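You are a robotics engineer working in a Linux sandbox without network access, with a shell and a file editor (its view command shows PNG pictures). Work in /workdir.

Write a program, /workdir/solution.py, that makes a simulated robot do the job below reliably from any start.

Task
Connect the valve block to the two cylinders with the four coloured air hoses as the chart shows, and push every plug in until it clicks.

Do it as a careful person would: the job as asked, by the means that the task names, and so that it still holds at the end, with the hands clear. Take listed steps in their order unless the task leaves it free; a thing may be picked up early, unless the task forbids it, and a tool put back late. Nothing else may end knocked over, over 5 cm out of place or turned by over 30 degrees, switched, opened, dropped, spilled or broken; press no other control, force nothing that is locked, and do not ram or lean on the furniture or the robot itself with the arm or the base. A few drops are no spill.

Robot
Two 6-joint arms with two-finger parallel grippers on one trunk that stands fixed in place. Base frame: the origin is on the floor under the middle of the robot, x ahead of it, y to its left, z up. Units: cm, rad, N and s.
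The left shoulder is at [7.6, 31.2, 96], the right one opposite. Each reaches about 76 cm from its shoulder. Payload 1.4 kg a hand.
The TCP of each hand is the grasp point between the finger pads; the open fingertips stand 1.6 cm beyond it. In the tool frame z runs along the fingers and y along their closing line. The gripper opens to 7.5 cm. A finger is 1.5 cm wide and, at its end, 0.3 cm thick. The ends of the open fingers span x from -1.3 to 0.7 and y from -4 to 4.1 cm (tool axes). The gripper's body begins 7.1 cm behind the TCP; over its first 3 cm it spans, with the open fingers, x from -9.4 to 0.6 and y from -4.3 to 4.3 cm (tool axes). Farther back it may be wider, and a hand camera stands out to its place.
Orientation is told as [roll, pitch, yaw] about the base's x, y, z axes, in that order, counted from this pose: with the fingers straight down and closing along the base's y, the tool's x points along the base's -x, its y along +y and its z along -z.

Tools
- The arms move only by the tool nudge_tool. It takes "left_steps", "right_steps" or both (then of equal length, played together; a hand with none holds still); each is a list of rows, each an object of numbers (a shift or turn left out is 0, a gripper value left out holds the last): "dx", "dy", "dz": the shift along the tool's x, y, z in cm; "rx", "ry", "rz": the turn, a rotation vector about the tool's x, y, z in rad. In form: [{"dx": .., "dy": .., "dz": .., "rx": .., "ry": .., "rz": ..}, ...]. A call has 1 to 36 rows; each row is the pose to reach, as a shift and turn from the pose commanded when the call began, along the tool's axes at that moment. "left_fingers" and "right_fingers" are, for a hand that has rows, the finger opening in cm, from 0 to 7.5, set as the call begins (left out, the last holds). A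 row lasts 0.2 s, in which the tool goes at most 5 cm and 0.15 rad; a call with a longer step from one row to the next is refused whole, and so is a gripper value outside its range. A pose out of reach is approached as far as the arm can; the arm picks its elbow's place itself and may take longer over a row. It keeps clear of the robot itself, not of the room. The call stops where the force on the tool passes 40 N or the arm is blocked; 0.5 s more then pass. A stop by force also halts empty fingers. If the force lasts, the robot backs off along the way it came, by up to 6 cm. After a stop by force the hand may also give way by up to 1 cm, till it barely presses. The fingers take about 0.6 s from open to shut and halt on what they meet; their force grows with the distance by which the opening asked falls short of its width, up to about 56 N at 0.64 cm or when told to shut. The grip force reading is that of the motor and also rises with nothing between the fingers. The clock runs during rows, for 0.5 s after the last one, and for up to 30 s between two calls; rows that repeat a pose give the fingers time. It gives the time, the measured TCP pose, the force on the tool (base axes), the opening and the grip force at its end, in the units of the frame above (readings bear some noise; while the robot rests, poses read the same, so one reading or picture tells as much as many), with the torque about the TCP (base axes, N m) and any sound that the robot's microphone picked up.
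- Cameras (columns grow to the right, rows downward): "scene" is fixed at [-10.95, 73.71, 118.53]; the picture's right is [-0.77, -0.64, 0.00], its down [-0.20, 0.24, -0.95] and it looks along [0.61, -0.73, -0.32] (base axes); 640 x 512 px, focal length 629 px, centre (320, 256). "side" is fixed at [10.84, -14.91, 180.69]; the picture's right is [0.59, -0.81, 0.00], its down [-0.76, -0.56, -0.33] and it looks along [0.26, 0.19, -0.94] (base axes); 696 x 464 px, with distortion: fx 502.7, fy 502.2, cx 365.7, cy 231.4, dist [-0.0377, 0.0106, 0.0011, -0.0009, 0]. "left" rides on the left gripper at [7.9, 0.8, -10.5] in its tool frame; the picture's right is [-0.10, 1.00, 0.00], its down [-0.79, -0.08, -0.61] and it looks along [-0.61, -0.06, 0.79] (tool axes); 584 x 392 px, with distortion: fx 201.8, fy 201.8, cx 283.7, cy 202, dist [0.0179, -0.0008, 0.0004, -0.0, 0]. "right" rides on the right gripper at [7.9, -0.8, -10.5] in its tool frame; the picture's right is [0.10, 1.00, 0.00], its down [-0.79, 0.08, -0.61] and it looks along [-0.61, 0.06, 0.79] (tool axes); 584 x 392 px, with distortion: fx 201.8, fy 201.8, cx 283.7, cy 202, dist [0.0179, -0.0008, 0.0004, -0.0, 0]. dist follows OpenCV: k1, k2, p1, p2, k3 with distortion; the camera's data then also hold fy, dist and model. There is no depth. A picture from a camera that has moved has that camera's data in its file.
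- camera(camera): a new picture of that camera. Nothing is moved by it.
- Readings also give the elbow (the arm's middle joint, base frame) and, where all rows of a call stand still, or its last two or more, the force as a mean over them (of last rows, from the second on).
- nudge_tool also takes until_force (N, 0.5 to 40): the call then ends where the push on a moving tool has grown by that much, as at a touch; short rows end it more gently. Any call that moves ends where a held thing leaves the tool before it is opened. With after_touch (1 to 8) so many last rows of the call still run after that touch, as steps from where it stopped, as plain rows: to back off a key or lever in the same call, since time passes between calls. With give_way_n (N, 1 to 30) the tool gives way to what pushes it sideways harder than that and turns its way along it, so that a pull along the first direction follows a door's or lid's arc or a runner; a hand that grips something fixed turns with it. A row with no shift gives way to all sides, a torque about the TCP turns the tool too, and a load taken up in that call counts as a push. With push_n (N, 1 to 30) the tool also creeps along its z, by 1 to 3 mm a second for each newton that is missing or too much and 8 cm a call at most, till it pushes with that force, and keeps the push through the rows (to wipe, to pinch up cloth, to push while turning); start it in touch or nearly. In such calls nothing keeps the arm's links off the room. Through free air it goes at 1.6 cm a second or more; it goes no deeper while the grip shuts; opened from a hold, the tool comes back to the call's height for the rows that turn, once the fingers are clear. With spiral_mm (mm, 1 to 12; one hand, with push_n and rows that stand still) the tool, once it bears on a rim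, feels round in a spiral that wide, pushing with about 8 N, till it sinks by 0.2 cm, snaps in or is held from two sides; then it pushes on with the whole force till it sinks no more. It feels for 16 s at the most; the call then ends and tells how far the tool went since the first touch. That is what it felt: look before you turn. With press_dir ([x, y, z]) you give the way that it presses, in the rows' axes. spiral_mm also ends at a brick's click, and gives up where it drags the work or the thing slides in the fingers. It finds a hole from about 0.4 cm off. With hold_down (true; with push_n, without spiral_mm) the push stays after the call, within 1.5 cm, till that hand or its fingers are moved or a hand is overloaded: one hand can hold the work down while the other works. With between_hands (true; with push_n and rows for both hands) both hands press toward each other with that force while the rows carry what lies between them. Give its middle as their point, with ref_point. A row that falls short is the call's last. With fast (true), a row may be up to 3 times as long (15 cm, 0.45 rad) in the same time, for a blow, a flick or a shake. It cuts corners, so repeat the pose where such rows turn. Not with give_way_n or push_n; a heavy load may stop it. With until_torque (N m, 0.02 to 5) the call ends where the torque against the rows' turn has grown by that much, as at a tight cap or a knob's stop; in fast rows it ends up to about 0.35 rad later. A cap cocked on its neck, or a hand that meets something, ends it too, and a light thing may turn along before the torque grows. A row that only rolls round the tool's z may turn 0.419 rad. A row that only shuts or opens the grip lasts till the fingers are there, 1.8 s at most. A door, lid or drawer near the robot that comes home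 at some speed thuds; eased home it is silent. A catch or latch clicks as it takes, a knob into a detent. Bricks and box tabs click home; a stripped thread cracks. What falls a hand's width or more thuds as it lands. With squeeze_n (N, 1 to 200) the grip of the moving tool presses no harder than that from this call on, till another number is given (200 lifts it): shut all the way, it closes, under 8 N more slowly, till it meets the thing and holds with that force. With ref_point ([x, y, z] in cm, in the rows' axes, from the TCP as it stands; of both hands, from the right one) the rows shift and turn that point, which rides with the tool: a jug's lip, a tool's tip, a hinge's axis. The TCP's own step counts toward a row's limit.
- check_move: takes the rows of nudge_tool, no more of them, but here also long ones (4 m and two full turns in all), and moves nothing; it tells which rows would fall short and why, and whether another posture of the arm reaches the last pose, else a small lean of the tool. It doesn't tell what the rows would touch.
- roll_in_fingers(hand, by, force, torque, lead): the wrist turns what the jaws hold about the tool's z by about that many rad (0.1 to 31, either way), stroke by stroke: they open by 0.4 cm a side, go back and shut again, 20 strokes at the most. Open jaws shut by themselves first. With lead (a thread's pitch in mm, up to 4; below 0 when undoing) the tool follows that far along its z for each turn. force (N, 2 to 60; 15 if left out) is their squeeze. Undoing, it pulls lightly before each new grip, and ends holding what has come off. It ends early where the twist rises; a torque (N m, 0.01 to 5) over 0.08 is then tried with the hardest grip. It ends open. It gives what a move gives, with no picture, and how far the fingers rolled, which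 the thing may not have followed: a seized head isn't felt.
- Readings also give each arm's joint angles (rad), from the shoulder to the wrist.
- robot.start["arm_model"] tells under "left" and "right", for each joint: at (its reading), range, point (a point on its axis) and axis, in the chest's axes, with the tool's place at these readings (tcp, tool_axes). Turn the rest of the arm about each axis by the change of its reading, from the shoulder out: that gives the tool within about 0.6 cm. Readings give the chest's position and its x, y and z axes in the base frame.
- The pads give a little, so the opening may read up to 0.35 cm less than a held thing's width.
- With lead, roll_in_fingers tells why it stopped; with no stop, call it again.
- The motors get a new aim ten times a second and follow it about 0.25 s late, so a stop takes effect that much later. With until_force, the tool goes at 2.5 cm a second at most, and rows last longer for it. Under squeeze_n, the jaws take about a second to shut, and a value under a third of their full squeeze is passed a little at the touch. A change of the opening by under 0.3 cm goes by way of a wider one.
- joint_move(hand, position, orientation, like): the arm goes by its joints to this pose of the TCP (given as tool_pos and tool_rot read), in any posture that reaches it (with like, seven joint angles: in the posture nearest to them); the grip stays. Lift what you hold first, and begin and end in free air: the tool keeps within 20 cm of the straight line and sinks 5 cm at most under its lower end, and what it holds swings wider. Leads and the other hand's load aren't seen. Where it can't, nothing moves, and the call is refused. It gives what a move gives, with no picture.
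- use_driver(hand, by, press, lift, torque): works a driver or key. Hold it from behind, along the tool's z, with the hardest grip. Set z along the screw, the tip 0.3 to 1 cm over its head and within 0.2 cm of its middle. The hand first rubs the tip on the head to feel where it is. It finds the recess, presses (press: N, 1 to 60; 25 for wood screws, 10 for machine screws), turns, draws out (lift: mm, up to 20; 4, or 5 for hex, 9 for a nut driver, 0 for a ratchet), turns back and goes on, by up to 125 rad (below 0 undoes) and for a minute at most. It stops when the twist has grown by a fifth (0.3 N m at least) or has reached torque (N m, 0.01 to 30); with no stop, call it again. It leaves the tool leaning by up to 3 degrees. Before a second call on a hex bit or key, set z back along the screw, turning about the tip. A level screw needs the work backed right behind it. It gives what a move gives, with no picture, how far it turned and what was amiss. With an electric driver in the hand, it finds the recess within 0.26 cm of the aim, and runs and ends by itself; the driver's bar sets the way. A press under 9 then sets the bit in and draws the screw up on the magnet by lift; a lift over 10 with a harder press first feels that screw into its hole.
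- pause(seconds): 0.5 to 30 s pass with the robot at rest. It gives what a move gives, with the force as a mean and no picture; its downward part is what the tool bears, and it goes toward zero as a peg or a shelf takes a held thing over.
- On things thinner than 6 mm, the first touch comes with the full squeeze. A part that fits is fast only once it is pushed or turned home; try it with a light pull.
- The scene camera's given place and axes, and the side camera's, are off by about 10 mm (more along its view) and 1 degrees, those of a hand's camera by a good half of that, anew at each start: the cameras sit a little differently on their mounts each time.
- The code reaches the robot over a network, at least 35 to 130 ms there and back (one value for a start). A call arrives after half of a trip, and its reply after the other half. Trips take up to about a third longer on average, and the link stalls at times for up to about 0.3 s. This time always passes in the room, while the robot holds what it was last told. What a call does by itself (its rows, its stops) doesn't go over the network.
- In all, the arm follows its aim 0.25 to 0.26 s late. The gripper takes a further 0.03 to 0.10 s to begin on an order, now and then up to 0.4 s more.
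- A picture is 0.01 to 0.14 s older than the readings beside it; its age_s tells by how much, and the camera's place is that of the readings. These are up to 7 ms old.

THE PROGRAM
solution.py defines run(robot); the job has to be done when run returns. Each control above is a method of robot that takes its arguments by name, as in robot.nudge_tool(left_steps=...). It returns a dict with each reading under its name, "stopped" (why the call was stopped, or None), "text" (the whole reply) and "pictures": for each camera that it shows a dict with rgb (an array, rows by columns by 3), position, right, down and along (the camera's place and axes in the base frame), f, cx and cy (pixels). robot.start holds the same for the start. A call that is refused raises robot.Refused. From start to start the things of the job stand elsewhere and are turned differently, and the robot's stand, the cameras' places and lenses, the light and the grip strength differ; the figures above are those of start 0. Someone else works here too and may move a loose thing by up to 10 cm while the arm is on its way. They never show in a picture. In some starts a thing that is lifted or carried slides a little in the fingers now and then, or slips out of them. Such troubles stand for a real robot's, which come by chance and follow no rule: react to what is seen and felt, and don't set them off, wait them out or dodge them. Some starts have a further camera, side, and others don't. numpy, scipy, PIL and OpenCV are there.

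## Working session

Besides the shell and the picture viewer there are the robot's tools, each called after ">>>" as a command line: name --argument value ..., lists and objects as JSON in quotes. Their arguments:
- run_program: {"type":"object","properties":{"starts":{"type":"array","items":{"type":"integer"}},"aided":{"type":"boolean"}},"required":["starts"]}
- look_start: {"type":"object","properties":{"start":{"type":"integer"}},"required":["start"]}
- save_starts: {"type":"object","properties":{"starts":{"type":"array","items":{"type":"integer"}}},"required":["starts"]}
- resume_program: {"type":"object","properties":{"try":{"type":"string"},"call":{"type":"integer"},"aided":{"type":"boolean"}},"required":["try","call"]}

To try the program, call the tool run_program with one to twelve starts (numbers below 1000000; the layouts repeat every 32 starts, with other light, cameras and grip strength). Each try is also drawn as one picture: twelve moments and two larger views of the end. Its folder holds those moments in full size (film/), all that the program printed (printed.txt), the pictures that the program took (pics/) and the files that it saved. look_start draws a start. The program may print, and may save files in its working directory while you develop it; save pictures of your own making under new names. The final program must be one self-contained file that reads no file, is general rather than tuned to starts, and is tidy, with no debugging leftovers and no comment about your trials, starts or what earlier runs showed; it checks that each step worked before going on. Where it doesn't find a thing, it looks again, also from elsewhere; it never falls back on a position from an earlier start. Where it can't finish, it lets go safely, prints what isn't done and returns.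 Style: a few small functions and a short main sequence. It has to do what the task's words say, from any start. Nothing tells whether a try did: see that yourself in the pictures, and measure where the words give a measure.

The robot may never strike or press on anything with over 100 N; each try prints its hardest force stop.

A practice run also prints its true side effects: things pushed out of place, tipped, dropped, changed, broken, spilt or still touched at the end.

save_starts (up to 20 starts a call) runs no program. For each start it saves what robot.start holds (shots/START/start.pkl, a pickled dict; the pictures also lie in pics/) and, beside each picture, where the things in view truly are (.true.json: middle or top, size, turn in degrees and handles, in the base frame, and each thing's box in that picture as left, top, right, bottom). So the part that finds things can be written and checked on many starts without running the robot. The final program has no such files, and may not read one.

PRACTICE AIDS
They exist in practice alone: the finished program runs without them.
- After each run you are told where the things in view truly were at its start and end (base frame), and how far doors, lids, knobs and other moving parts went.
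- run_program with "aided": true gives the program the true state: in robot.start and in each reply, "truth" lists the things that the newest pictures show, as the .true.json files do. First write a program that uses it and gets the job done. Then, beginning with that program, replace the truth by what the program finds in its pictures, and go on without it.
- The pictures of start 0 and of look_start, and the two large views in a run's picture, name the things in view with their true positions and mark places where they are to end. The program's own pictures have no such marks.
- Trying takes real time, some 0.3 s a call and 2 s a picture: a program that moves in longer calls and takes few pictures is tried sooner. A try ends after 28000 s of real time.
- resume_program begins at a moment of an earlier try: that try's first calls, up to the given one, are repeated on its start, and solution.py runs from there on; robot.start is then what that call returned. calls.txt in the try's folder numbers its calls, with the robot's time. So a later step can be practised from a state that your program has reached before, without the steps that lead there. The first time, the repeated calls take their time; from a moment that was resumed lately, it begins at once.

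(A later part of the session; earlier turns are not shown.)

```bash
cd /workdir; cat dev/src/1_base.py dev/src/2_plug.py
```

```text
"""Plugs the four air hoses into the valve block and the two cylinders as the chart shows.

Places are in the block's frame, in cm: the origin lies on the table under the middle of the valve
block's face, x points into that face and y to the left. A plug's frame lies in the middle of its
hexagonal body, with x towards its tip.
"""
from collections import Counter, namedtuple
from functools import cached_property
from itertools import groupby, product

import cv2
import numpy as np
from scipy.spatial.transform import Rotation

TABLE = 74.0
PORT_Z = 4.5
PORTS = {'A': 18.8, 'B': 13.2, '1': 6.3, '2': 2.1, '3': -2.1, '4': -6.3, 'C': -13.2, 'D': -18.8}
HUES = {'red': (1, 14), 'yellow': (54, 14), 'green': (140, 25), 'blue': (221, 13), 'brass': (38, 14)}
COLOURS = ('red', 'yellow', 'green', 'blue')
PLUG_Z, PLUG_TIP = 0.9, 3.4
DOWN = np.diag([-1.0, 1.0, -1.0])


class Unfinished(Exception):
    """The job cannot go on."""


class Mishap(Exception):
    """What a hand holds has left its fingers, or is caught somewhere."""


# ---------------------------------------------------------------- geometry

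def spin(turn):
    return cv2.Rodrigues(np.asarray(turn, float))[0]


def frame(pos=(0, 0, 0), turn=(0, 0, 0)):
    T = np.eye(4)
    T[:3, :3], T[:3, 3] = spin(turn), pos
    return T


def inv(T):
    back = np.eye(4)
    back[:3, :3], back[:3, 3] = T[:3, :3].T, -T[:3, 3] @ T[:3, :3]
    return back


def apply(T, points):
    return np.asarray(points, float) @ T[:3, :3].T + T[:3, 3]


def shift(x):
    return frame(x[:3], x[3:6])


def gap(A, B):
    """The shift and turn from pose A to pose B, in A's axes."""
    D = inv(A) @ B
    return np.r_[D[:3, 3], Rotation.from_matrix(D[:3, :3]).as_rotvec()]


def hinge(point, turn):
    T = frame(turn=turn)
    T[:3, 3] = point - T[:3, :3] @ point
    return T


def heading(T):
    return np.arctan2(T[1, 0], T[0, 0])


def pitch(T):
    return np.arcsin(T[2, 0])


def distance(A, B):
    return np.linalg.norm(A[:3, 3] - B[:3, 3])


def posed(pos, yaw, tilt=0.0):
    return frame(pos, (0, 0, yaw)) @ frame(turn=(0, -tilt, 0))


def hand_pose(pos, yaw, lean):
    """The fingers point down, leaning by `lean` towards the direction `yaw`."""
    T = posed(pos, yaw, lean)
    T[:3, :3] = T[:3, :3] @ DOWN
    return T


def unit(v):
    return v / (np.linalg.norm(v, axis=-1, keepdims=True) + 1e-9)


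def solve(residual, n, steps=6, eps=1e-3, trust=None):
    """Least squares over n unknowns that are scaled to a prior of mean 0 and spread 1.

    With `trust`, the residual comes in rows, and those much longer than 1 lose their weight.
    """
    z = np.zeros(n)
    for _ in range(steps):
        r = residual(z)
        weights = 1 if trust is None else (trust / np.sqrt(1 + (r ** 2).sum(1)))[:, None]
        J = np.array([(weights * (residual(z + d) - r)).ravel() / eps for d in np.eye(n) * eps]).T
        information = J.T @ J + np.eye(n)
        step = np.linalg.solve(information, J.T @ (weights * r).ravel() + z)
        z = z - step
        if abs(step).max() < 0.01:
            break
    return z, information


# ---------------------------------------------------------------- pictures

class Picture:
    """A white-balanced picture with its lens; `pose` is the camera's place in the block's frame."""

    def __init__(self, raw):
        self.K = np.array([[raw['f'], 0, raw['cx']], [0, raw.get('fy', raw['f']), raw['cy']], [0, 0, 1.0]])
        self.dist = np.array(raw.get('dist', np.zeros(5)), float)
        rgb = raw['rgb'].astype(np.float32)
        grey = rgb.mean(2)
        self.rgb = rgb / np.median(rgb[(np.ptp(rgb, axis=2) < 0.3 * grey) & (grey > np.percentile(grey, 40))], axis=0)
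        u, _, v = np.linalg.svd(np.array([raw['right'], raw['down'], raw['along']], float).T)
        self.read = frame(raw['position'])
        self.read[:3, :3] = u @ v
        self.pose = self.tool = None

    def pixels(self, points):
        """Projects points given in the camera's frame."""
        x, y = np.moveaxis(points[..., :2] / np.maximum(points[..., 2:], 1e-3), -1, 0)
        k1, k2, p1, p2, k3 = self.dist
        r = np.minimum(x * x + y * y, 6)
        g = 1 + r * (k1 + r * (k2 + r * k3))
        flat = np.stack([x * g + 2 * p1 * x * y + p2 * (r + 2 * x * x), y * g + p1 * (r + 2 * y * y) + 2 * p2 * x * y], -1)
        return flat * self.K.diagonal()[:2] + self.K[:2, 2]

    def on_plane(self, pixels, z):
        """Where the pixels' rays meet the level plane at height z, and at which depth."""
        rays = cv2.undistortPoints(np.array(pixels, float).reshape(-1, 1, 2), self.K, self.dist)[:, 0]
        rays = np.c_[rays, np.ones(len(rays))] @ self.pose[:3, :3].T
        depth = (z - self.pose[2, 3]) / np.minimum(rays[:, 2], -1e-3)
        return self.pose[:3, 3] + rays * depth[:, None], depth

    def sample(self, points, image=None):
        """The picture's values at a two-dimensional array of points given in the camera's frame."""
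        return pick_up(self.rgb if image is None else image, self.pixels(points))

    @cached_property
    def maps(self):
        """For each hose colour, brass and black: its share in each pixel."""
        rgb = cv2.GaussianBlur(self.rgb, (0, 0), 0.5)
        top, chroma = rgb.max(2), np.ptp(rgb, axis=2)
        hue = cv2.cvtColor(rgb, cv2.COLOR_RGB2HSV)[..., 0]
        vivid = np.clip((chroma / (top + 0.08) - 0.3) / 0.1, 0, 1)
        maps = {'black': np.clip((0.5 - top) / 0.15, 0, 1) * np.clip((0.2 - chroma) / 0.08, 0, 1)}
        for name, (middle, width) in HUES.items():
            like = np.clip((width - abs((hue - middle + 180) % 360 - 180)) / 4 + 0.5, 0, 1)
            peak = cv2.dilate(like * vivid * chroma, np.ones((5, 5), np.uint8))
            maps[name] = like * np.clip(2 * chroma / np.maximum(peak, 0.1) - 0.5, 0, 1) * np.clip(peak / 0.1 - 0.5, 0, 1)
        return maps

    @cached_property
    def others(self):
        """For each hose colour: where the other hoses show. For None: where any hose does."""
        return {colour: cv2.dilate(np.max([self.maps[name] for name in COLOURS if name != colour], axis=0), np.ones((3, 3)))
                for colour in (*COLOURS, None)}


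def pick_up(image, pixels, how=cv2.INTER_LINEAR):
    return cv2.remap(image, pixels.astype(np.float32), None, how)


# ---------------------------------------------------------------- the block's face

BODIES = (('CLAMP', 16, 5.0, 4.2, (0.27, 0.27, 0.27)), ('VALVES', 0, 8.9, 4.5, (1.0, 1.0, 1.0)), ('LIFT', -16, 5.0, 2.5, (0.33, 0.58, 0.64)))
MARKS = ([(y, PORT_Z, 1.2, 1.2) for y in PORTS.values()] + [(y, PORT_Z + 2.3, 1.1, 1.1) for y in PORTS.values()]
         + [(body[1] + d, PORT_Z - 3.2, 1.3, 0.9) for body in BODIES for d in (-2.8, 0, 2.8)])


def draw_face(scale, n=40):
    """The front of the valve block and the cylinders, at `scale` pixels a cm."""
    image = np.full((round(9.5 * n), 44 * n, 3), 0.85, np.float32)

    def at(y, z):
        return int(round((22 - y) * n - 0.5)), int(round((8.5 - z) * n - 0.5))

    def plate(y, z, w, h, colour):
        cv2.rectangle(image, at(y + w / 2, z + h / 2), at(y - w / 2, z - h / 2), colour, -1)

    def write(text, y, z, w, h):
        ink = cv2.putText(np.zeros((120, 100 * len(text)), np.uint8), text, (10, 100), cv2.FONT_HERSHEY_SIMPLEX, 3, 255, 12)
        a, b, c, d = cv2.boundingRect(ink)
        ink = cv2.resize(ink[b:b + d, a:a + c], (round(w * n), round(h * n)), interpolation=cv2.INTER_AREA)
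        u, v = at(y + w / 2, z + h / 2)
        image[v:v + ink.shape[0], u:u + ink.shape[1]] *= 1 - 0.8 * ink[..., None] / 255

    for name, y, half, width, colour in BODIES:
        plate(y, 4, 2 * half, 8, colour)
        plate(y, PORT_Z - 3.15, 7, 1.35, (1.25,) * 3)
        write(name, y, PORT_Z - 3.15, width, 0.85)
    for name, y in PORTS.items():
        plate(y, PORT_Z + 2.3, 1.7, 1.7, (1.3,) * 3)
        write(name, y, PORT_Z + 2.3, 0.75 if name.isdigit() else 1.0, 1.1)
        ring = [at(y + 1.1 * np.sin(a), PORT_Z + 1.1 * np.cos(a)) for a in np.arange(6) * np.pi / 3]
        cv2.fillPoly(image, [np.array(ring)], (1.0, 0.78, 0.36))
        cv2.circle(image, at(y, PORT_Z), round(0.6 * n), (1.0 if name.isdigit() else 0.6,) * 3, -1)
        cv2.circle(image, at(y, PORT_Z), round(0.42 * n), (0.22,) * 3, -1)
    return cv2.resize(image, (44 * scale, round(9.5 * scale)), interpolation=cv2.INTER_AREA)


FACE = cv2.GaussianBlur(draw_face(10), (0, 0), 0.8)


def face_grid(scale, margin_y, margin_z):
    y = 22 + margin_y - (np.arange(round((44 + 2 * margin_y) * scale)) + 0.5) / scale
    z = 8.5 + margin_z - (np.arange(round((9.5 + 2 * margin_z) * scale)) + 0.5) / scale
    Y, Z = np.meshgrid(y, z)
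    return np.stack([0 * Y, Y, Z], -1)


def search_face(pic):
    """The block's rough pose in the camera's frame, from a search over the table."""
    face, grid, blurred = cv2.GaussianBlur(draw_face(2), (0, 0), 0.5), face_grid(2, 20, 12), cv2.GaussianBlur(pic.rgb, (0, 0), 1.3)
    found = []
    for x in np.arange(41, 66, 1.5):
        for yaw in np.radians(np.arange(-20, 21, 5)):
            for roll in np.radians(np.arange(-6, 7, 3)):
                T = inv(pic.read) @ frame((x, 0, TABLE), (roll, 0, yaw))
                _, score, _, (u, v) = cv2.minMaxLoc(cv2.matchTemplate(pic.sample(apply(T, grid), blurred), face, cv2.TM_CCOEFF_NORMED))
                found.append((score, T @ frame((0, 20 - u / 2, 12 - v / 2))))
    return max(found, key=lambda f: f[0])[1]


def summit(a, b, c):
    return 0.5 * (a - c) / (a - 2 * b + c - 1e-9)


def match_marks(pic, T, reach):
    """The ports, labels and plates that show within `reach` of where T puts them, and their pixels."""
    n = round(10 * reach)
    flat = pic.sample(apply(T, face_grid(10, n / 10, n / 10)))
    marks, seen = [], []
    for y, z, w, h in MARKS:
        a, b, c, d = (round(10 * v) for v in (22 - y - w, 22 - y + w, 8.5 - z - h, 8.5 - z + h))
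        scores = cv2.matchTemplate(flat[c:d + 2 * n, a:b + 2 * n], FACE[c:d, a:b], cv2.TM_CCOEFF_NORMED)
        _, score, _, (u, v) = cv2.minMaxLoc(scores)
        if score > 0.6 and 0 < u < 2 * n and 0 < v < 2 * n:
            marks.append((0, y, z))
            seen.append((0, y - (u + summit(*scores[v, u - 1:u + 2]) - n) / 10, z - (v + summit(*scores[v - 1:v + 2, u]) - n) / 10))
    return np.reshape(marks, (-1, 3)), pic.pixels(apply(T, np.reshape(seen, (-1, 3))))


def track_face(pic, guess, spread, reaches):
    """The marks of the face that agree on one camera pose near the guess, and their pixels."""
    T, spread = guess, np.repeat(spread, 3)
    for reach in reaches:
        marks, pixels = match_marks(pic, T, reach)
        if len(marks) < 4:
            return marks, pixels
        z, _ = solve(lambda z: (pic.pixels(apply(shift(z * spread) @ guess, marks)) - pixels) / (0.4 + reach / 2), 6, 15, trust=1.5)
        T = shift(z * spread) @ guess
    good = np.linalg.norm(pic.pixels(apply(T, marks)) - pixels, axis=1) < 1.3
    return marks[good], pixels[good]


# ---------------------------------------------------------------- the chart

def chart_rows(pic):
    """The colours of the thin upright lines on white, from left to right, along rows across the chart."""
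    y, z = np.meshgrid(np.arange(40, -40, -0.2), np.arange(0, 30, 0.2))
    for slope in np.arange(-0.15, 0.16, 0.03):
        points = apply(inv(pic.pose), np.stack([20 + 0.4 * z, y, z + slope * y], -1))
        paper = cv2.morphologyEx(pic.sample(points).min(2), cv2.MORPH_CLOSE, np.ones((1, 9))) > 0.8
        shares = np.array([np.full(y.shape, 0.3)] + [pic.sample(points, pic.maps[colour]) * paper for colour in COLOURS])
        for row in shares.argmax(0):
            runs = [(COLOURS[k - 1], len(list(run))) for k, run in groupby(row) if k]
            if all(width < 7 for _, width in runs):
                yield tuple(colour for colour, _ in runs)


def read_wiring(pic):
    """Each colour's two ports. The chart draws the ports in a row, in the order of the block, with a line under each."""
    votes = Counter(row for row in chart_rows(pic) if sorted(row) == sorted(2 * COLOURS)).most_common(2) + [(None, 0)] * 2
    if votes[0][1] >= 4 + 3 * votes[1][1]:
        return {colour: sorted(port for port, line in zip(PORTS, votes[0][0]) if line == colour) for colour in COLOURS}


# ---------------------------------------------------------------- plugs in pictures

def ring(x, radius, sides):
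    a = np.arange(sides) * 2 * np.pi / sides
    return np.c_[np.full(sides, x), radius * np.cos(a), radius * np.sin(a)]


PARTS = [np.r_[ring(back, radius, sides), ring(front, radius, sides)]
         for back, front, radius, sides in ((1.2, 1.8, 0.92, 6), (-1.2, 1.2, 1.02, 6), (-2.0, -1.2, 0.47, 10), (-3.2, -2.0, 0.3, 8))]
SOLID = np.r_[PARTS[0], PARTS[1], ring(PLUG_TIP, 0.43, 6)]
SWOLLEN = np.diag([1.2, 1.45, 1.45, 1])


def cover(corners, pixels, blur):
    hull = corners[cv2.convexHull(corners.astype(np.float32), returnPoints=False)[:, 0]]
    normals = unit((np.roll(hull, -1, axis=0) - hull)[:, ::-1] * [1, -1])
    outside = (normals @ pixels.T - (normals * hull).sum(1)[:, None]).max(0) + 0.24
    return np.clip(0.5 - outside / blur, 0, 1)


def render(pic, T, pixels, blur=2):
    """The shares of nut, body, boot and hose in each pixel, for a plug at T in the camera's frame."""
    shares = np.array([cover(pic.pixels(apply(T, part)), pixels, blur) for part in PARTS])
    free = np.ones(len(pixels))
    for k in (3, 2, 1, 0) if T[:3, 0] @ T[:3, 3] > 0 else (0, 1, 2, 3):
        shares[k] = np.minimum(shares[k], free)
        free -= shares[k]
    return shares


Patch = namedtuple('Patch', 'pixels own brass black open')


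def patch_round(pic, colour, T, stride):
    """The pixels round a plug, their colours, and how far they are not hidden by other hoses."""
    middle, radius = pic.pixels(T[:3, 3]), min(90, 2.7 * pic.K[0, 0] * np.linalg.norm(T[:3, 3]) / T[2, 3] ** 2)
    v, u = np.mgrid[:pic.rgb.shape[0]:stride, :pic.rgb.shape[1]:stride]
    near = np.hypot(u - middle[0], v - middle[1]) < radius
    u, v = u[near], v[near]
    own, brass, black = (pic.maps[name][v, u] for name in (colour, 'brass', 'black'))
    if colour == 'yellow':
        own = np.maximum(own, brass)
    return Patch(np.c_[u, v], own, brass, black, 1 - 0.8 * pic.others[colour][v, u] * (1 - own))


def misfit(pic, colour, T, patch, blur=2):
    nut, body, boot, hose = render(pic, T, patch.pixels, blur)
    if colour == 'yellow':
        errors = nut + body + hose - patch.own, 0.3 * nut * np.clip(patch.own - 2 * patch.brass + 0.5, 0, 1)
    else:
        errors = body + hose - patch.own, 0.7 * (nut - patch.brass)
    return (*errors, 0.7 * boot * (1 - patch.black)) * patch.open


def fit_outline(pic, colour, T, spread):
    """Moves a plug, given in the camera's frame, onto its colours: the share left unexplained, and its pose."""
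    def residual(z):
        moved = T @ shift(z * spread)
        sunk = min(0, apply(pic.pose @ moved, SOLID)[:, 2].min())
        return np.r_[stride * misfit(pic, colour, moved, patch, blur).ravel(), 15 * sunk]
    for blur, stride in ((6, 2), (3, 2), (2, 1)):
        patch = patch_round(pic, colour, T, stride)
        T = T @ shift(solve(residual, 6, 10, 1e-2)[0] * spread)
    unexplained = (misfit(pic, colour, T, patch) ** 2).sum(0) @ render(pic, T @ SWOLLEN, patch.pixels).sum(0)
    return (unexplained + 1) / (render(pic, T, patch.pixels)[:2].sum(0) @ patch.open + 0.1), T


def inside_plug(points):
    x, y, z = np.moveaxis(points, -1, 0)
    across = np.where(x > -1.2, np.maximum(abs(z), 0.866 * abs(y) + 0.5 * abs(z)), np.hypot(y, z))
    return across < np.select([x > 1.8, x > 1.2, x > -1.2], [0, 0.8, 0.88], 0.46)


def plug_edges():
    """Points on the body's rear and long edges and round the boot, and the edges' directions there."""
    rear, boot = ring(-1.2, 1.022, 6), ring(-1.2, 0.465, 20)
    starts, runs = np.r_[rear, rear], np.r_[np.roll(rear, 1, axis=0) - rear, [(2.4, 0, 0)] * 6]
    points = np.concatenate([starts + t * runs for t in (0.2, 0.4, 0.6, 0.8)] + [boot])
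    return points, np.concatenate([runs] * 4 + [np.cross((1, 0, 0), boot)])


def find_edges(pic, T, reach):
    """For the plug's edge points in view: the nearest edge in the picture, its normal and its weight."""
    points, runs = plug_edges()
    sight = np.array([0.05, 0.2, 0.4, 0.7, 1, 1.5, 2, 3])[:, None, None] * unit(inv(T)[:3, 3] - points)
    seen = ~inside_plug(points + sight).any(0)
    pixels = pic.pixels(apply(T, points[seen]))
    along = unit(pic.pixels(apply(T, (points + 0.05 * runs)[seen])) - pixels)
    normals, steps = along[:, ::-1] * [1, -1], np.arange(-reach - 0.5, reach + 0.6, 0.25)
    profile = sum(pick_up(pic.rgb, (pixels + k * along)[:, None] + steps[:, None] * normals[:, None], cv2.INTER_CUBIC) for k in (-1, 0, 1)) / 3
    slope = np.linalg.norm(profile[:, 4:] - profile[:, :-4], axis=2)
    best, top = slope.argmax(1), slope.max(1)
    peak = np.clip(slope - 0.7 * top[:, None], 0, None) * (abs(np.arange(slope.shape[1]) - best[:, None]) < 5)
    offset = peak @ steps[2:-2] / (peak.sum(1) + 1e-9)
    weights = np.minimum(top / 0.15, 1) * (best > 0) * (best < slope.shape[1] - 1)
    return points[seen], pixels + offset[:, None] * normals, normals, weights


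def fit_edges(pic, start, spread):
    """Moves a plug, given in the camera's frame, onto its edges: the share of them that fits, and its pose."""
    T = start
    for reach in (3, 2, 1.5, 1.5):
        points, pixels, normals, weights = find_edges(pic, T, reach)

        def errors(T):
            return ((pic.pixels(apply(T, points)) - pixels) * normals).sum(1)
        T = start @ shift(spread * solve(lambda z: errors(start @ shift(z * spread))[:, None] / (0.2 * reach), 6, 10, trust=weights)[0])
    return np.mean(weights * np.exp(-(errors(T) / 0.5) ** 2)), T


def on_table(pic, places):
    """Which places lie on the open table, and not under the block or behind the chart as the camera sees it."""
    (x, y, _), eye = places.T, pic.pose[:3, 3]
    behind = (x > 19) & (abs(eye[1] + (y - eye[1]) * (19 - eye[0]) / np.maximum(x - eye[0], 0.1)) < 25)
    return (x > -26) & (x < 34) & (abs(y) < 70) & ~behind & ~((x > 0.5) & (x < 6) & (abs(y) < 20))


def thick_spots(pic, colour):
    """Places on the table where the colour is as broad as a plug, the broadest first."""
    own = pic.maps[colour]
    bridged = np.minimum(cv2.morphologyEx(own, cv2.MORPH_CLOSE, np.ones((11, 11))), pic.others[colour])
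    width = cv2.distanceTransform((np.maximum(own, bridged) > 0.5).astype(np.uint8), cv2.DIST_L2, 5)
    ridge = (width > cv2.dilate(width, np.ones((3, 3))) - 0.6) & (width > 2.2)
    v, u = np.add(np.nonzero(ridge[15:-15, 15:-15]), 15)
    if not len(u):
        return []
    places, depth = pic.on_plane(np.c_[u, v], PLUG_Z)
    radius, spots = width[v, u] * depth / pic.K[0, 0] * on_table(pic, places), []
    for k in np.argsort(-radius):
        if 0.55 < radius[k] < 2.2 and depth[k] < 55 and all(np.linalg.norm(places[k] - spot) > 1.5 for spot in spots):
            spots.append(places[k])
    return spots


def fit_spot(pic, colour, spot):
    """The plug that fits best at a spot on the table, or on the hoses there: its misfit and its pose."""
    guesses = [inv(pic.pose) @ posed(spot, yaw) for yaw in np.radians(np.arange(0, 360, 20))]
    patch = patch_round(pic, colour, guesses[0], 1)
    best = np.argmin([(misfit(pic, colour, guess, patch) ** 2).sum() for guess in guesses])
    fits = [fit_outline(pic, colour, guesses[k], np.array([1, 1, 0.5, 0.1, 0.06, 0.4])) for k in (best, best - 9)]
    error, T = min(fits, key=lambda fit: fit[0])
    return error, pic.pose @ T


def hose_points(pic, colour):
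    """Poses along the middle of the hose, about 1 cm apart, as if it lay on the table."""
    width = cv2.distanceTransform((pic.maps[colour] > 0.5).astype(np.uint8), cv2.DIST_L2, 5)
    v, u = np.nonzero((width > 1.3) & (width > cv2.dilate(width, np.ones((3, 3))) - 0.4))
    if not len(u):
        return []
    places, depth = pic.on_plane(np.c_[u, v], 0.5)
    places = places[on_table(pic, places) & (depth < 40) & (width[v, u] * depth / pic.K[0, 0] < 0.6)]
    yaws, poses = np.radians(np.arange(-90, 90, 6)), []
    lines = np.linspace(-1.6, 1.6, 9)[:, None] * np.c_[np.cos(yaws), np.sin(yaws), 0 * yaws][:, None]
    for place in places[np.unique(places.round(), axis=0, return_index=True)[1]]:
        along = pic.sample(apply(inv(pic.pose), place + lines), np.minimum(width, 3) / 3).mean(1)
        if along.max() > 0.45:
            poses.append(posed(place, yaws[along.argmax()]))
    return poses


def clutter(pic, image, T, inner, outer=2.2):
    """The share of the table round T that is taken up, on both sides from `inner` to `outer`."""
    x, y = np.meshgrid(np.linspace(-1.6, 1.2, 8), [s * v for s in (-1, 1) for v in np.linspace(inner, outer, 10)])
    flat = apply(posed((*T[:2, 3], 0), heading(T)), np.stack([x, y, 0 * x], -1))
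    return max(pic.sample(apply(inv(pic.pose), flat + (0, 0, z)), image).mean() for z in (0.5, 1.5))


def lies_across(pic, upper, lower):
    """Whether one hose hides a short stretch of another that runs on beyond it."""
    line = np.outer(np.arange(-3.5, 3.5, 0.1), (1, 0, 0))
    for T in hose_points(pic, lower):
        own, over = (pic.sample(apply(inv(pic.pose) @ T, line)[None], pic.maps[colour])[0] > 0.5 for colour in (lower, upper))
        if np.sum(over & (own.cumsum() > 2) & (own.cumsum() < own.sum() - 2)) > 2:
            return True
    return False


def crowding(pic, plug):
    """The share of the room for the fingers that hoses and other plugs take up."""
    outline = pic.pixels(apply(inv(pic.pose) @ plug @ SWOLLEN, np.concatenate(PARTS[:2])))
    return clutter(pic, cv2.fillConvexPoly(pic.others[None].copy(), cv2.convexHull(outline.astype(np.int32)), 0), plug, 1.3)
```

```bash
cd /workdir; cat dev/src/3_arm.py
```

```text
# ---------------------------------------------------------------- an arm and its camera

class Arm:
    """One arm, with a running estimate of where the block is and of how its own readings err.

    The estimate holds the block's x, y, yaw, height and two tilts, five joint offsets, the sag of
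    three joints, and the shift and turn of the camera on its mount.
    """
    MEAN = np.r_[47.5, 0, 0, 0, 0, 0, -0.014, 0.008, 0, 0, 0, 0.012, -0.002, 0.01, np.zeros(6)]
    SPREAD = np.r_[20, 20, 0.3, 0.4, 0.005, 0.005, 0.012, 0.012, 0.05, 0.035, 0.06, 0.004, 0.004, 0.006, 0.5, 0.5, 1.0, 0.007, 0.007, 0.007]
    PLAY = np.array([0.1, 0.1, 0.1, 0.004, 0.004, 0.004])
    STIFFNESS = np.array([8000, 8000, 8000, 1000, 1000, 1000])

    def __init__(self, robot, name, readings):
        self.robot, self.name, self.readings = robot, name, readings
        self.side = 1 if name == 'left' else -1
        model, chest = robot.start['arm_model'][name], np.array(robot.start['chest position'])
        self.used = [j for j, axis in enumerate(model['axis']) if np.any(axis)]
        self.axes = unit(np.array(model['axis'])[self.used])
        self.points = np.array(model['point'])[self.used] + chest
        self.zero = np.array(model['at'])[self.used]
        self.limits = np.array(model['range'])[self.used]
        self.limits[2, 0] = 0.5
        self.rest = frame(chest + model['tcp'], Rotation.from_matrix(np.transpose(model['tool_axes'])).as_rotvec())
        self.mount = frame((7.92, 0.77 * self.side, -10.42))
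        self.mount[:3, :3] = self.read_pose()[:3, :3].T @ Picture(robot.start['pictures'][name]).read[:3, :3]
        self.x, self.root = self.MEAN.copy(), np.diag(self.SPREAD)
        self.aim, self.other, self.held = self.read_pose(), None, None
        self.parked = self.clicked = False

    def get(self, key):
        return np.array(self.readings[f'{self.name}_{key}'])

    def joints(self):
        return self.get('joint angles')[self.used]

    def read_pose(self):
        T = frame(self.get('tool_pos'))
        T[:3, :3] = Rotation.from_euler('xyz', self.get('tool_rot')).as_matrix() @ DOWN
        return T

    def forward(self, q):
        """The tool's pose, the joints' axes and a point on each, in the base frame."""
        T, axes, points = np.eye(4), [], []
        for axis, point, angle in zip(self.axes, self.points, q - self.zero):
            axes.append(T[:3, :3] @ axis)
            points.append(apply(T, point))
            T = T @ hinge(point, axis * angle)
        return T @ self.rest, np.array(axes), np.array(points)

    def inverse(self, T, margin=0.0):
        """The joint angles nearest to a pose in the base frame, and whether they reach it."""
        swing = np.arctan2(*(T[:2, 3] - self.points[0, :2])[::-1]) - np.arctan2(*(self.points[3, :2] - self.points[0, :2])[::-1])
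        q = np.array([self.zero[0] + self.axes[0, 2] * swing, 0.7, 1.6, 0.4, 1.57, 0])
        for _ in range(25):
            F, axes, points = self.forward(q)
            error = np.r_[T[:3, 3] - F[:3, 3], 20 * F[:3, :3] @ gap(F, T)[3:]]
            if np.linalg.norm(error) < 0.03:
                return q, True
            J = np.r_[np.cross(axes, F[:3, 3] - points).T, 20 * axes.T]
            step = np.linalg.solve(J.T @ J + np.eye(6), J.T @ error)
            q = np.clip(q + step / max(1, 2 * abs(step).max()), self.limits[:, 0] + margin, self.limits[:, 1] - margin)
        return q, False

    def correction(self, x, links):
        """Takes a pose as the motors read it to where it truly is in the block's frame."""
        F, axes, points = links
        load = np.cross(0.6 * points[4] + 0.4 * F[:3, 3] - points, axes)[:, 2] / 30
        T = inv(frame((x[0], x[1], TABLE + x[3]), (x[4], x[5], x[2])))
        for axis, point, angle in zip(axes[1:], points[1:], x[6:11] + np.r_[x[11:14], 0, 0] * load[1:]):
            T = T @ hinge(point, axis * angle)
        return T

    def eye(self, x=None):
        return self.mount @ shift((self.x if x is None else x)[14:])

    def pose(self):
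        return self.correction(self.x, self.forward(self.joints())) @ self.read_pose()

    def to_read(self, T):
        """The pose that the motors must read for the tool to be at T."""
        q = self.joints()
        for _ in range(2):
            q, _ = self.inverse(inv(self.correction(self.x, self.forward(q))) @ T)
        return inv(self.correction(self.x, self.forward(q))) @ T

    def reaches(self, T):
        return self.inverse(self.to_read(T), 0.12)[1]

    def bearing(self, place):
        """The direction in which the shoulder sees a place."""
        return np.arctan2(*(np.add(place[:2], self.x[:2]) - self.points[0, :2])[::-1]) - self.x[2]

    def follow(self, path, fingers=None, **options):
        """Sends the commanded pose through poses in the base frame, one row each; tells whether nothing stopped it."""
        if fingers is not None:
            options[self.name + '_fingers'] = float(fingers)
        for k in range(0, len(path), 36):
            rows = [dict(zip(('dx', 'dy', 'dz', 'rx', 'ry', 'rz'), gap(self.aim, T).tolist())) for T in path[k:k + 36]]
            reply = self.robot.nudge_tool(**{self.name + '_steps': rows}, **options)
            self.readings.update(reply)
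            self.clicked |= 'snap' in str(reply.get('heard'))
            self.aim = self.read_pose() if reply['stopped'] else path[k:k + 36][-1]
            if self.held is not None and ('left the tool' in str(reply['stopped']) or self.get('grip_width') < 0.1):
                raise Mishap
            if reply['stopped']:
                return False
        return True

    def go_read(self, *goals, step=3.5, **options):
        """Moves in straight lines through free air; tells whether nothing stopped the arm."""
        self.aim, self.parked = self.read_pose(), False
        path = [self.aim]
        for goal in goals:
            legs = [goal]
            if np.linalg.norm(gap(path[-1], goal)[3:]) > 1.5:
                legs.insert(0, self.forward((self.inverse(path[-1])[0] + self.inverse(goal)[0]) / 2)[0])
                legs[0][:3, 3] = (path[-1][:3, 3] + goal[:3, 3]) / 2
            for leg in legs:
                last, d = path[-1], gap(path[-1], leg)
                n = int(np.ceil(max(np.linalg.norm(d[:3]) / step, np.linalg.norm(d[3:]) / min(0.13, 0.05 * step), 0.5)))
                path += [last @ shift(d * k / n) for k in range(1, n + 1)]
        done = self.follow(path[1:], **options)
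        self.aim = self.read_pose()
        if not done and self.held is not None:
            raise Mishap
        return done

    def go(self, *goals, **options):
        return self.go_read(*map(self.to_read, goals), **options)

    def travel(self, goal, **options):
        """Moves to a pose by a way that passes over the block and the hoses."""
        self.other.park()
        return self.go(above(self.pose()), above(goal), goal, **options)

    def park(self):
        if not self.parked:
            self.go_read(above(self.read_pose(), TABLE + 17), hand_pose((32, 34 * self.side, 98), 0, 0.2), hand_pose((28, 46 * self.side, 99), 0, 0))
            self.parked = True

    def grip(self):
        """Shuts the fingers softly, then squeezes with all their force; gives the width of what they hold."""
        self.follow([self.aim], fingers=0, squeeze_n=6)
        self.follow([self.aim], squeeze_n=200)
        return float(self.get('grip_width'))

    def strained(self, read, force):
        """The pose to command so that the soft joints stay at `read` and the held plug pushes with `force`."""
        q, _ = self.inverse(read)
        F, axes, points = self.forward(q)
        tip = F @ self.held @ frame((PLUG_TIP, 0, 0))
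        torque = np.cross(axes, tip[:3, 3] - points) @ (tip[:3, :3] @ force)
        return read @ inv(F) @ self.forward(q + torque / self.STIFFNESS)[0]

    def learn(self, residual, extra=0):
        """Updates the estimate with a measurement; `extra` counts unknowns of that measurement alone."""
        n = len(self.x)
        z, information = solve(lambda z: residual(self.x + self.root @ z[:n], z[n:]), n + extra)
        self.x = self.x + self.root @ z[:n]
        self.root = self.root @ np.linalg.cholesky(np.linalg.inv(information)[:n, :n])
        return z[n:]

    def look(self, search=False):
        """Takes a picture and places it, by the block's face where that is in view."""
        pic = Picture(self.robot.camera(camera=self.name)['pictures'][self.name])
        links, read, play = self.forward(self.joints()), pic.read @ inv(self.mount), np.zeros(6)

        def tool(x, play):
            return self.correction(x, links) @ read @ shift(play * self.PLAY)
        if search:
            marks, pixels = track_face(pic, search_face(pic), (3, 0.15), (1.6, 0.7, 0.4))
        else:
            marks, pixels = track_face(pic, inv(tool(self.x, play) @ self.eye()), (0.7, 0.02), (1.0, 0.5))
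        pic.marks = len(marks)
        if pic.marks >= 7:
            play = self.learn(lambda x, play: (pic.pixels(apply(inv(tool(x, play) @ self.eye(x)), marks)) - pixels).ravel() / 0.4, 6)
        pic.tool = tool(self.x, play)
        pic.pose = pic.tool @ self.eye()
        return pic


def above(T, height=16.5):
    return frame((0, 0, max(0, height - T[2, 3]))) @ T


def find_fingertip(bright, pixel, down, k=4):
    side = np.array([-down[1], down[0]])
    a, b = np.meshgrid(np.arange(-28, 28, 1 / k), np.arange(-45, 28, 1 / k))
    patch = pick_up(bright, pixel + a[..., None] * side + b[..., None] * down, cv2.INTER_CUBIC)
    level = (np.percentile(patch[:20 * k], 8) + np.percentile(patch[-15 * k:], 30)) / 2
    _, labels, stats, _ = cv2.connectedComponentsWithStats((patch < level).astype(np.uint8))
    finger = labels == 1 + np.argmax(stats[1:, 4] * (stats[1:, 1] == 0))
    row = np.nonzero(finger.sum(1) >= 1.5 * k)[0][-1]
    return pixel + (np.nonzero(finger[row - k:row + 1])[1].mean() / k - 28) * side + (row / k - 45) * down


def learn_fingertips(arm, pics):
    """Ties the camera to the open fingers, which stay dark while the background changes."""
    bright = np.sort([pic.rgb.max(2) for pic in pics], axis=0)[-2]
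    tips = [(0.62, s * (arm.get('grip_width') / 2 + 0.15), 1.22) for s in (-1, 1)]

    def project(x):
        return pics[0].pixels(apply(inv(arm.eye(x)), tips))
    guess = project(arm.x)
    seen = np.array([find_fingertip(bright, pixel, unit(guess[1] - guess[0])[::-1] * [1, -1]) for pixel in guess])
    arm.learn(lambda x, _: (project(x) - seen).ravel() / 0.3)


def calibrate(arm):
    """Finds the block, then views it in several postures to learn the arm's errors."""
    s = arm.side
    arm.other.park()
    for place in ((34, 8 * s, 93), (30, 0, 95), (32, 16 * s, 97), (34, -6 * s, 92)):
        arm.go_read(hand_pose((32, 25 * s, 98), 0, 0.3), hand_pose(place, 0, 0.55), fingers=7.5)
        pics = [arm.look(search=True)]
        if pics[0].marks >= 7:
            break
    else:
        raise Unfinished('the valve block was not found')
    for x, y, z, yaw, lean in ((-10, 2, 14, 0, 0.1), (-11, -4, 12, 0.4, 0.6), (-9, 4, 9, 0, 0.55), (-10, 16, 12, -0.45, 0.3), (-13, 18, 16, 0.1, -0.1), (-12, 24, 14, -0.3, 0.7)):
        arm.go(hand_pose((x, s * y - arm.x[1] / 2, z), s * yaw, lean))
        pics.append(arm.look())
    learn_fingertips(arm, pics)
```

```bash
cd /workdir; sed -n 1,290p dev/src/4_job.py
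```

```text
# ---------------------------------------------------------------- planning

Plan = namedtuple('Plan', 'arm plug grip port')
OPENING = 3.1
DANGLE = 9  # how far to the side the other plug of a lifted hose comes down
LEANS = 0.3, 0.45, 0.6, 0.15, 0, 0.75, -0.2
TURNS = 0, 0.4, -0.4, 0.7, -0.7, np.pi, np.pi + 0.5, np.pi - 0.5


class Job:
    """The arms, which ports each hose belongs in, which are done and where the hoses were last seen."""

    def __init__(self, robot):
        readings = dict(robot.start)
        self.arms = [Arm(robot, name, readings) for name in ('left', 'right')]
        self.arms[0].other, self.arms[1].other = self.arms[::-1]
        self.wiring, self.seated, self.seen, self.failed = {}, [], {}, []
        self.picture = None

    def open_ports(self, colour):
        """The hose's empty ports, the valve's first."""
        return [port for port in self.wiring[colour] if port not in self.seated]

    def overlap(self, points):
        """How deep the points lie in the table, the block, the chart or a seated plug."""
        boxes = [(-0.3, 6.5, 0, 21.4, 8.4), (0.3, 6.5, 0, 19.5, 13), (16, 45, 0, 26, 8), (20, 45, 0, 26, 29), (-99, 99, 0, 99, -0.2)]
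        boxes += [box for port in self.seated for box in ((-3.1, 0, PORTS[port], 1.0, 5.4), (-6, 0, PORTS[port], 0.5, 4.8))]
        x, y, z = points.T
        return max(np.min([x - x0, x1 - x, half - abs(y - middle), top - z], axis=0).max() for x0, x1, middle, half, top in boxes)

    def fits(self, arm, T, slack=0.0, opening=OPENING):
        """Whether the arm reaches this pose and its hand can come down to it without touching anything."""
        return self.overlap(apply(T, hand_hull(opening))) < slack and arm.reaches(T)

    def can_take(self, arm, plug, grip, slack=0.0):
        """Whether the hand fits there, and has not just failed there twice."""
        T = above(plug, PLUG_Z) @ grip
        return sum(np.linalg.norm(gap(T, tried) * [1, 1, 1, 4, 4, 4]) < 1.2 for tried in self.failed) < 2 and self.fits(arm, T, slack)


def hand_hull(opening):
    """Points that fill the fingers, the room between them, the gripper's body and the camera."""
    z = np.linspace(1.2, -6.5, 14)
    front, thick = np.interp(-z, (-1.2, 3.5, 5.5), (-0.5, -4.8, -9.2)), np.interp(-z, (-1.2, 2, 5), (0.3, 0.7, 2.1))
    fingers = [np.c_[0.7 + a * (front - 0.7), b * (opening / 2 + thick), z] for a in np.linspace(0, 1, 5) for b in np.linspace(-1, 1, 7)]
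    body = [(x, y, -7) for x in (-9.4, -5, 0.8) for y in (-4.5, -2, 0, 2, 4.5)]
    camera = [(x, y, z) for x, z in ((6.2, -9.2), (9.6, -9.2), (10.5, -12.5)) for y in (-3, -1, 1, 3)]
    return np.concatenate(fingers + [body, camera])


def grip_for(lean, turn=0.0, back=0.1, aside=0.0):
    """The hand's pose in a plug's frame."""
    return frame(turn=(0, 0, turn)) @ hand_pose((-back - 0.6 * lean, aside, 0.7), 0, lean)


def port_pose(port, depth=1.6, offset=(0, 0)):
    """A plug's pose on a port's axis with its tip that deep."""
    return frame((depth - PLUG_TIP, PORTS[port] + offset[0], PORT_Z + offset[1]))


def levelled(T):
    return posed(T[:3, 3], heading(T), pitch(T))


def next_plug(job, colour, plugs):
    """The plug that belongs in the hose's next port: the left leg goes into the left port."""
    ports = job.open_ports(colour)
    if len(plugs) < 2:
        return plugs
    ahead = plugs[0][:3, 0] + plugs[1][:3, 0]
    left_first = sorted(plugs, key=lambda plug: np.cross(apply(plug, (-10, 0, 0)), ahead)[2])
    return [left_first[PORTS[ports[0]] < PORTS[ports[1]]]]


def nearest_first(job, place):
    return sorted(job.arms, key=lambda arm: -arm.side * (place[1] + arm.x[1]))


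def reaches_port(arm, port, grip):
    return arm.reaches(port_pose(port) @ grip) and arm.reaches(port_pose(port, -4) @ grip)


def plan_insertion(job, port, plugs):
    """A grip with which one arm takes a plug from the table straight into the port."""
    grips = [grip_for(lean, 0, back, aside) for aside in (0, 0.3, -0.3) for back in (0.1, 0.4) for lean in (0.65, 0.75, 0.58)]
    grips += [grip_for(lean, 0, 0.2) for lean in (0.85, 0.95)]
    for plug, slack, arm, grip in product(plugs, (-0.15, 0.15), nearest_first(job, (0, PORTS[port])), grips):
        if job.can_take(arm, plug, grip, slack) and reaches_port(arm, port, grip):
            return Plan(arm, plug, grip, port)


def plan_move(job, plugs):
    """Any grip on a plug's body, to lay it in a better place."""
    for turn, lean, plug in product(TURNS, LEANS, plugs):
        for arm in nearest_first(job, plug[:2, 3]):
            if job.can_take(arm, plug, grip_for(lean, turn)):
                return Plan(arm, plug, grip_for(lean, turn), None)


def plan_tug(job, colour, plugs):
    """A grip on a free stretch of the hose itself: as near to a plug as may be."""
    wishes = [(plug, plug @ frame((-4.5, 0, 0))) for plug in plugs]
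    pic, options = job.picture, []
    for point in hose_points(pic, colour):
        cost, ahead = abs(point[0, 3] + 14), 13
        if wishes:
            plug, wish = min(wishes, key=lambda pair: distance(pair[1], point))
            point = point @ frame(turn=(0, 0, np.pi * (gap(point, plug)[0] < 0)))
            cost, ahead = distance(wish, point) + abs(gap(plug, point)[1]) + abs(gap(point, plug)[1]), distance(plug, point)
        seated_leg = any(abs(point[1, 3] - PORTS[port]) < 3 and point[0, 3] > -14 for port in job.wiring[colour] if port in job.seated)
        cost += 60 * clutter(pic, pic.others[None], point, 0.9) + 5 * seated_leg
        options += [(cost + 5 * abs(turn), point @ frame((ahead, 0, 0.4)), ahead, turn) for turn in TURNS[:6] if ahead > 3.4]
    for (_, plug, ahead, turn), lean in product(sorted(options, key=lambda option: option[0]), LEANS[:5]):
        grip = hand_pose((-ahead, 0, 0.5), turn, lean)
        for arm in nearest_first(job, plug[:2, 3]):
            if job.can_take(arm, plug, grip):
                return Plan(arm, plug, grip, None)


def plan_step(job, colour, plugs, attempt):
    """What to do next with a hose: plug it in if possible, else lay it down better.

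    Each attempt puts up with a little more of the other hoses beside the plug.
    """
    ports, wanted = job.open_ports(colour), next_plug(job, colour, plugs)
    for limit in 0.03 * attempt + np.array([0.08, 0.2]):
        def clear(plugs):
            return [plug for plug in plugs if len(ports) == 1 or crowding(job.picture, plug) < limit]
        plan = plan_insertion(job, ports[0], clear(wanted)) or plan_move(job, clear(plugs))
        if plan:
            return plan
    return plan_tug(job, colour, plugs) or plan_insertion(job, ports[0], wanted) or plan_move(job, plugs)


def rest_place(job, colour, arm, grip, target):
    """A free spot from where a hand can take the plug into its port, and where the hose does not spring away."""
    ports, ends = job.open_ports(colour), [PORTS[port] for port in job.wiring[colour]]
    takers = [taker for taker in job.arms if reaches_port(taker, ports[0], grip_for(0.75))]
    if len(ports) == 1:
        span = 2 * PORTS[ports[0]] - sum(ends)
        target = -3.2 - 0.2 * abs(span), PORTS[ports[0]] - 0.37 * span
    elif not target:
        target = (-4, 31 * arm.side) if arm in takers else (-8, np.mean(ends))
    places = [posed((target[0] + dx, target[1] + dy, PLUG_Z + 0.2), yaw)
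              for dx in (0, -3, 4, 8) for dy in np.arange(-12, 12.1, 1.5) for yaw in (0, -0.5, 0.5, -1.1, 1.1, -1.7, 1.7)]

    def cost(place):
        under, beside = (clutter(job.picture, job.picture.others[colour], place, *band) for band in ((0, 3.2), (3.2, 9)))
        return np.hypot(*(place[:2, 3] - target)) + 8 * abs(heading(place)) + 60 * under + 80 * beside * (abs(target[1]) > 22)
    places = [place for place in sorted(places, key=cost)
              if (place @ grip)[0, 3] > -19 and abs(place[1, 3]) < 50 and job.overlap(apply(place, ring(4, 1, 6) * [1, 2, 1])) < 0]
    for picky, place in product((True, False), places):
        if job.fits(arm, place @ grip) and (not picky or any(job.fits(taker, place @ grip_for(0.65)) for taker in takers)):
            return place
    return posed((*(arm.pose() @ inv(grip))[:2, 3], PLUG_Z + 0.2), heading(arm.pose() @ inv(grip)))


# ---------------------------------------------------------------- finding the plugs

def free_plugs(job, pic, colour):
    """The plugs of this colour that lie on the table in the picture, the surest first."""
    found, elsewhere = [], [port_pose(port) for port in job.wiring[colour] if port in job.seated]
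    elsewhere += [arm.pose() @ arm.held for arm in job.arms if arm.held is not None]
    for spot in thick_spots(pic, colour):
        sight = unit(spot - pic.pose[:3, 3])
        if all(np.linalg.norm(np.cross(plug[:3, 3] - spot, sight)) > 1.6 for plug in elsewhere):
            error, plug = fit_spot(pic, colour, spot)
            if error < 0.3:
                found.append((error, levelled(plug)))
    plugs = [plug for _, plug in sorted(found, key=lambda f: f[0])]
    return [plug for k, plug in enumerate(plugs) if all(distance(plug, surer) > 1.7 for surer in plugs[:k])][:len(job.open_ports(colour))]


def view(job, place, height, arms=None):
    """Brings a camera over a place and takes a picture, if either arm can."""
    for back, lean in ((3, 0.15), (8, 0.4), (15, 0.65)):
        for arm in arms or sorted(nearest_first(job, place), key=lambda arm: arm.parked):
            yaw = arm.bearing(place) / 2
            T = posed((*place[:2], 0), yaw) @ hand_pose((-back, 0, height), 0, lean)
            if job.fits(arm, T, opening=7.5):
                arm.travel(T, fingers=7.5)
                return arm.look()


def study(job, colour):
    """Views the place where a hose was seen from up to three sides: the picture with the most free plugs, and those."""
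    place, best = job.seen.pop(colour), (None, [])
    for offset, height in (((0, 0), 13), ((-4, 3), 15), ((3, -3), 17)):
        pic = view(job, place + offset, height)
        plugs = free_plugs(job, pic, colour) if pic else []
        if len(plugs) > len(best[1]):
            best = pic, plugs
            place = job.seen[colour] = np.mean([plug[:2, 3] for plug in plugs], axis=0)
        if len(plugs) == len(job.open_ports(colour)):
            break
    return best


def locate(job, colour):
    """A close picture of a hose and its free plugs. It begins where they were last seen, then searches the table."""
    last = job.seen.get(colour, np.zeros(2))
    places = sorted(product((-18, -6, 10), (-38, -20, 0, 20, 38)), key=lambda place: np.hypot(*(last - place)))
    hose = []
    for k, place in enumerate([None] + places):
        if place:
            pic = view(job, place, 19)
            note_hoses(job, pic, [colour])
            hose = max(hose, hose_points(pic, colour) if pic else [], key=len)
        if colour in job.seen:
            pic, plugs = study(job, colour)
            if plugs:
                return pic, plugs
        if k >= 6 and len(hose) > 12:
            break
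    return view(job, np.median([T[:2, 3] for T in hose], axis=0), 16) if hose else None, []


def note_hoses(job, pic, colours):
    for colour in colours if pic else ():
        plugs = free_plugs(job, pic, colour)
        if plugs:
            job.seen[colour] = np.mean([plug[:2, 3] for plug in plugs], axis=0)


def refind(pic, colour, plug, turning):
    """The plug's pose from a close picture, or None where it no longer lies there."""
    error, T = fit_outline(pic, colour, inv(pic.pose) @ plug, np.r_[1, 1, 0.7, turning * np.array([0.2, 0.15, 0.3])])
    if error < 0.7:
        return levelled(pic.pose @ T)


# ---------------------------------------------------------------- handling

def lever(grip):
    """How far from the plug's middle a grip lies."""
    return np.linalg.norm(grip[:2, 3])


def stance(job, plan, plug):
    """The hand's pose for a plug that is now seen better; it leans as planned where the block demands that."""
    options = [above(posed(plug[:3, 3], heading(plug), tilt), PLUG_Z) @ plan.grip
               for tilt in np.linspace(pitch(plug), max(pitch(plug), pitch(plan.plug)), 4)]
    return next((T for T in options if job.fits(plan.arm, T, 0.15)), options[-1])


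def close_in(job, colour, plan):
    """Lowers the open hand towards the plug, keeping it in view; gives its pose unless it is gone."""
    arm, plug = plan.arm, plan.plug
    for rise, turning in ((8, 1), (4, 1), (1.5, 0)):
        T = frame(rise * ((0, 0, 1) - plug[:3, 0] / 4)) @ stance(job, plan, plug)
        (arm.travel if rise == 8 else arm.go)(T, fingers=OPENING)
        plug = refind(arm.look(), colour, plug, turning)
        if plug is None or not job.fits(arm, stance(job, plan, plug), 0.45):
            return None
        if rise == 4 and abs(pitch(plug)) < 0.08:
            plug = posed(plug[:3, 3], heading(plug))
    return plug


def take(job, colour, plan):
    """Grips the plug or its hose as planned; tells whether it is held."""
    arm, plug, grip, port = plan
    if lever(grip) < 1.5:
        plug, widths = close_in(job, colour, plan), (1.5, 2.2)
    else:
        arm.travel(above(plug @ grip, 6), fingers=OPENING)
        widths = 0.15, 0.8
    if plug is not None and arm.go(stance(job, plan, plug), step=0.4):
        width = arm.grip()
        arm.held = inv(arm.pose()) @ plug
        if widths[0] < width < widths[1] and (port is None or measure_held(arm, colour, True)):
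            return True
    job.failed.append(above(plan.plug, PLUG_Z) @ grip)
    let_go(arm)
    return False


def unrolled(held):
    """A plug's pose in the hand without its roll, which does not matter to a port."""
    ahead = unit(held[:3, 0])
    up = unit(np.cross(ahead, (0, 1, 0)))
    T = frame(held[:3, 3])
    T[:3, :3] = np.c_[ahead, np.cross(up, ahead), up]
    return T


def measure_held(arm, colour, fresh=False):
    """Updates the held plug's pose in the hand from a new picture; gives that picture unless the plug is gone."""
    pic, eye = arm.look(), arm.eye()
    if arm.get('grip_width') < 1.4:
```

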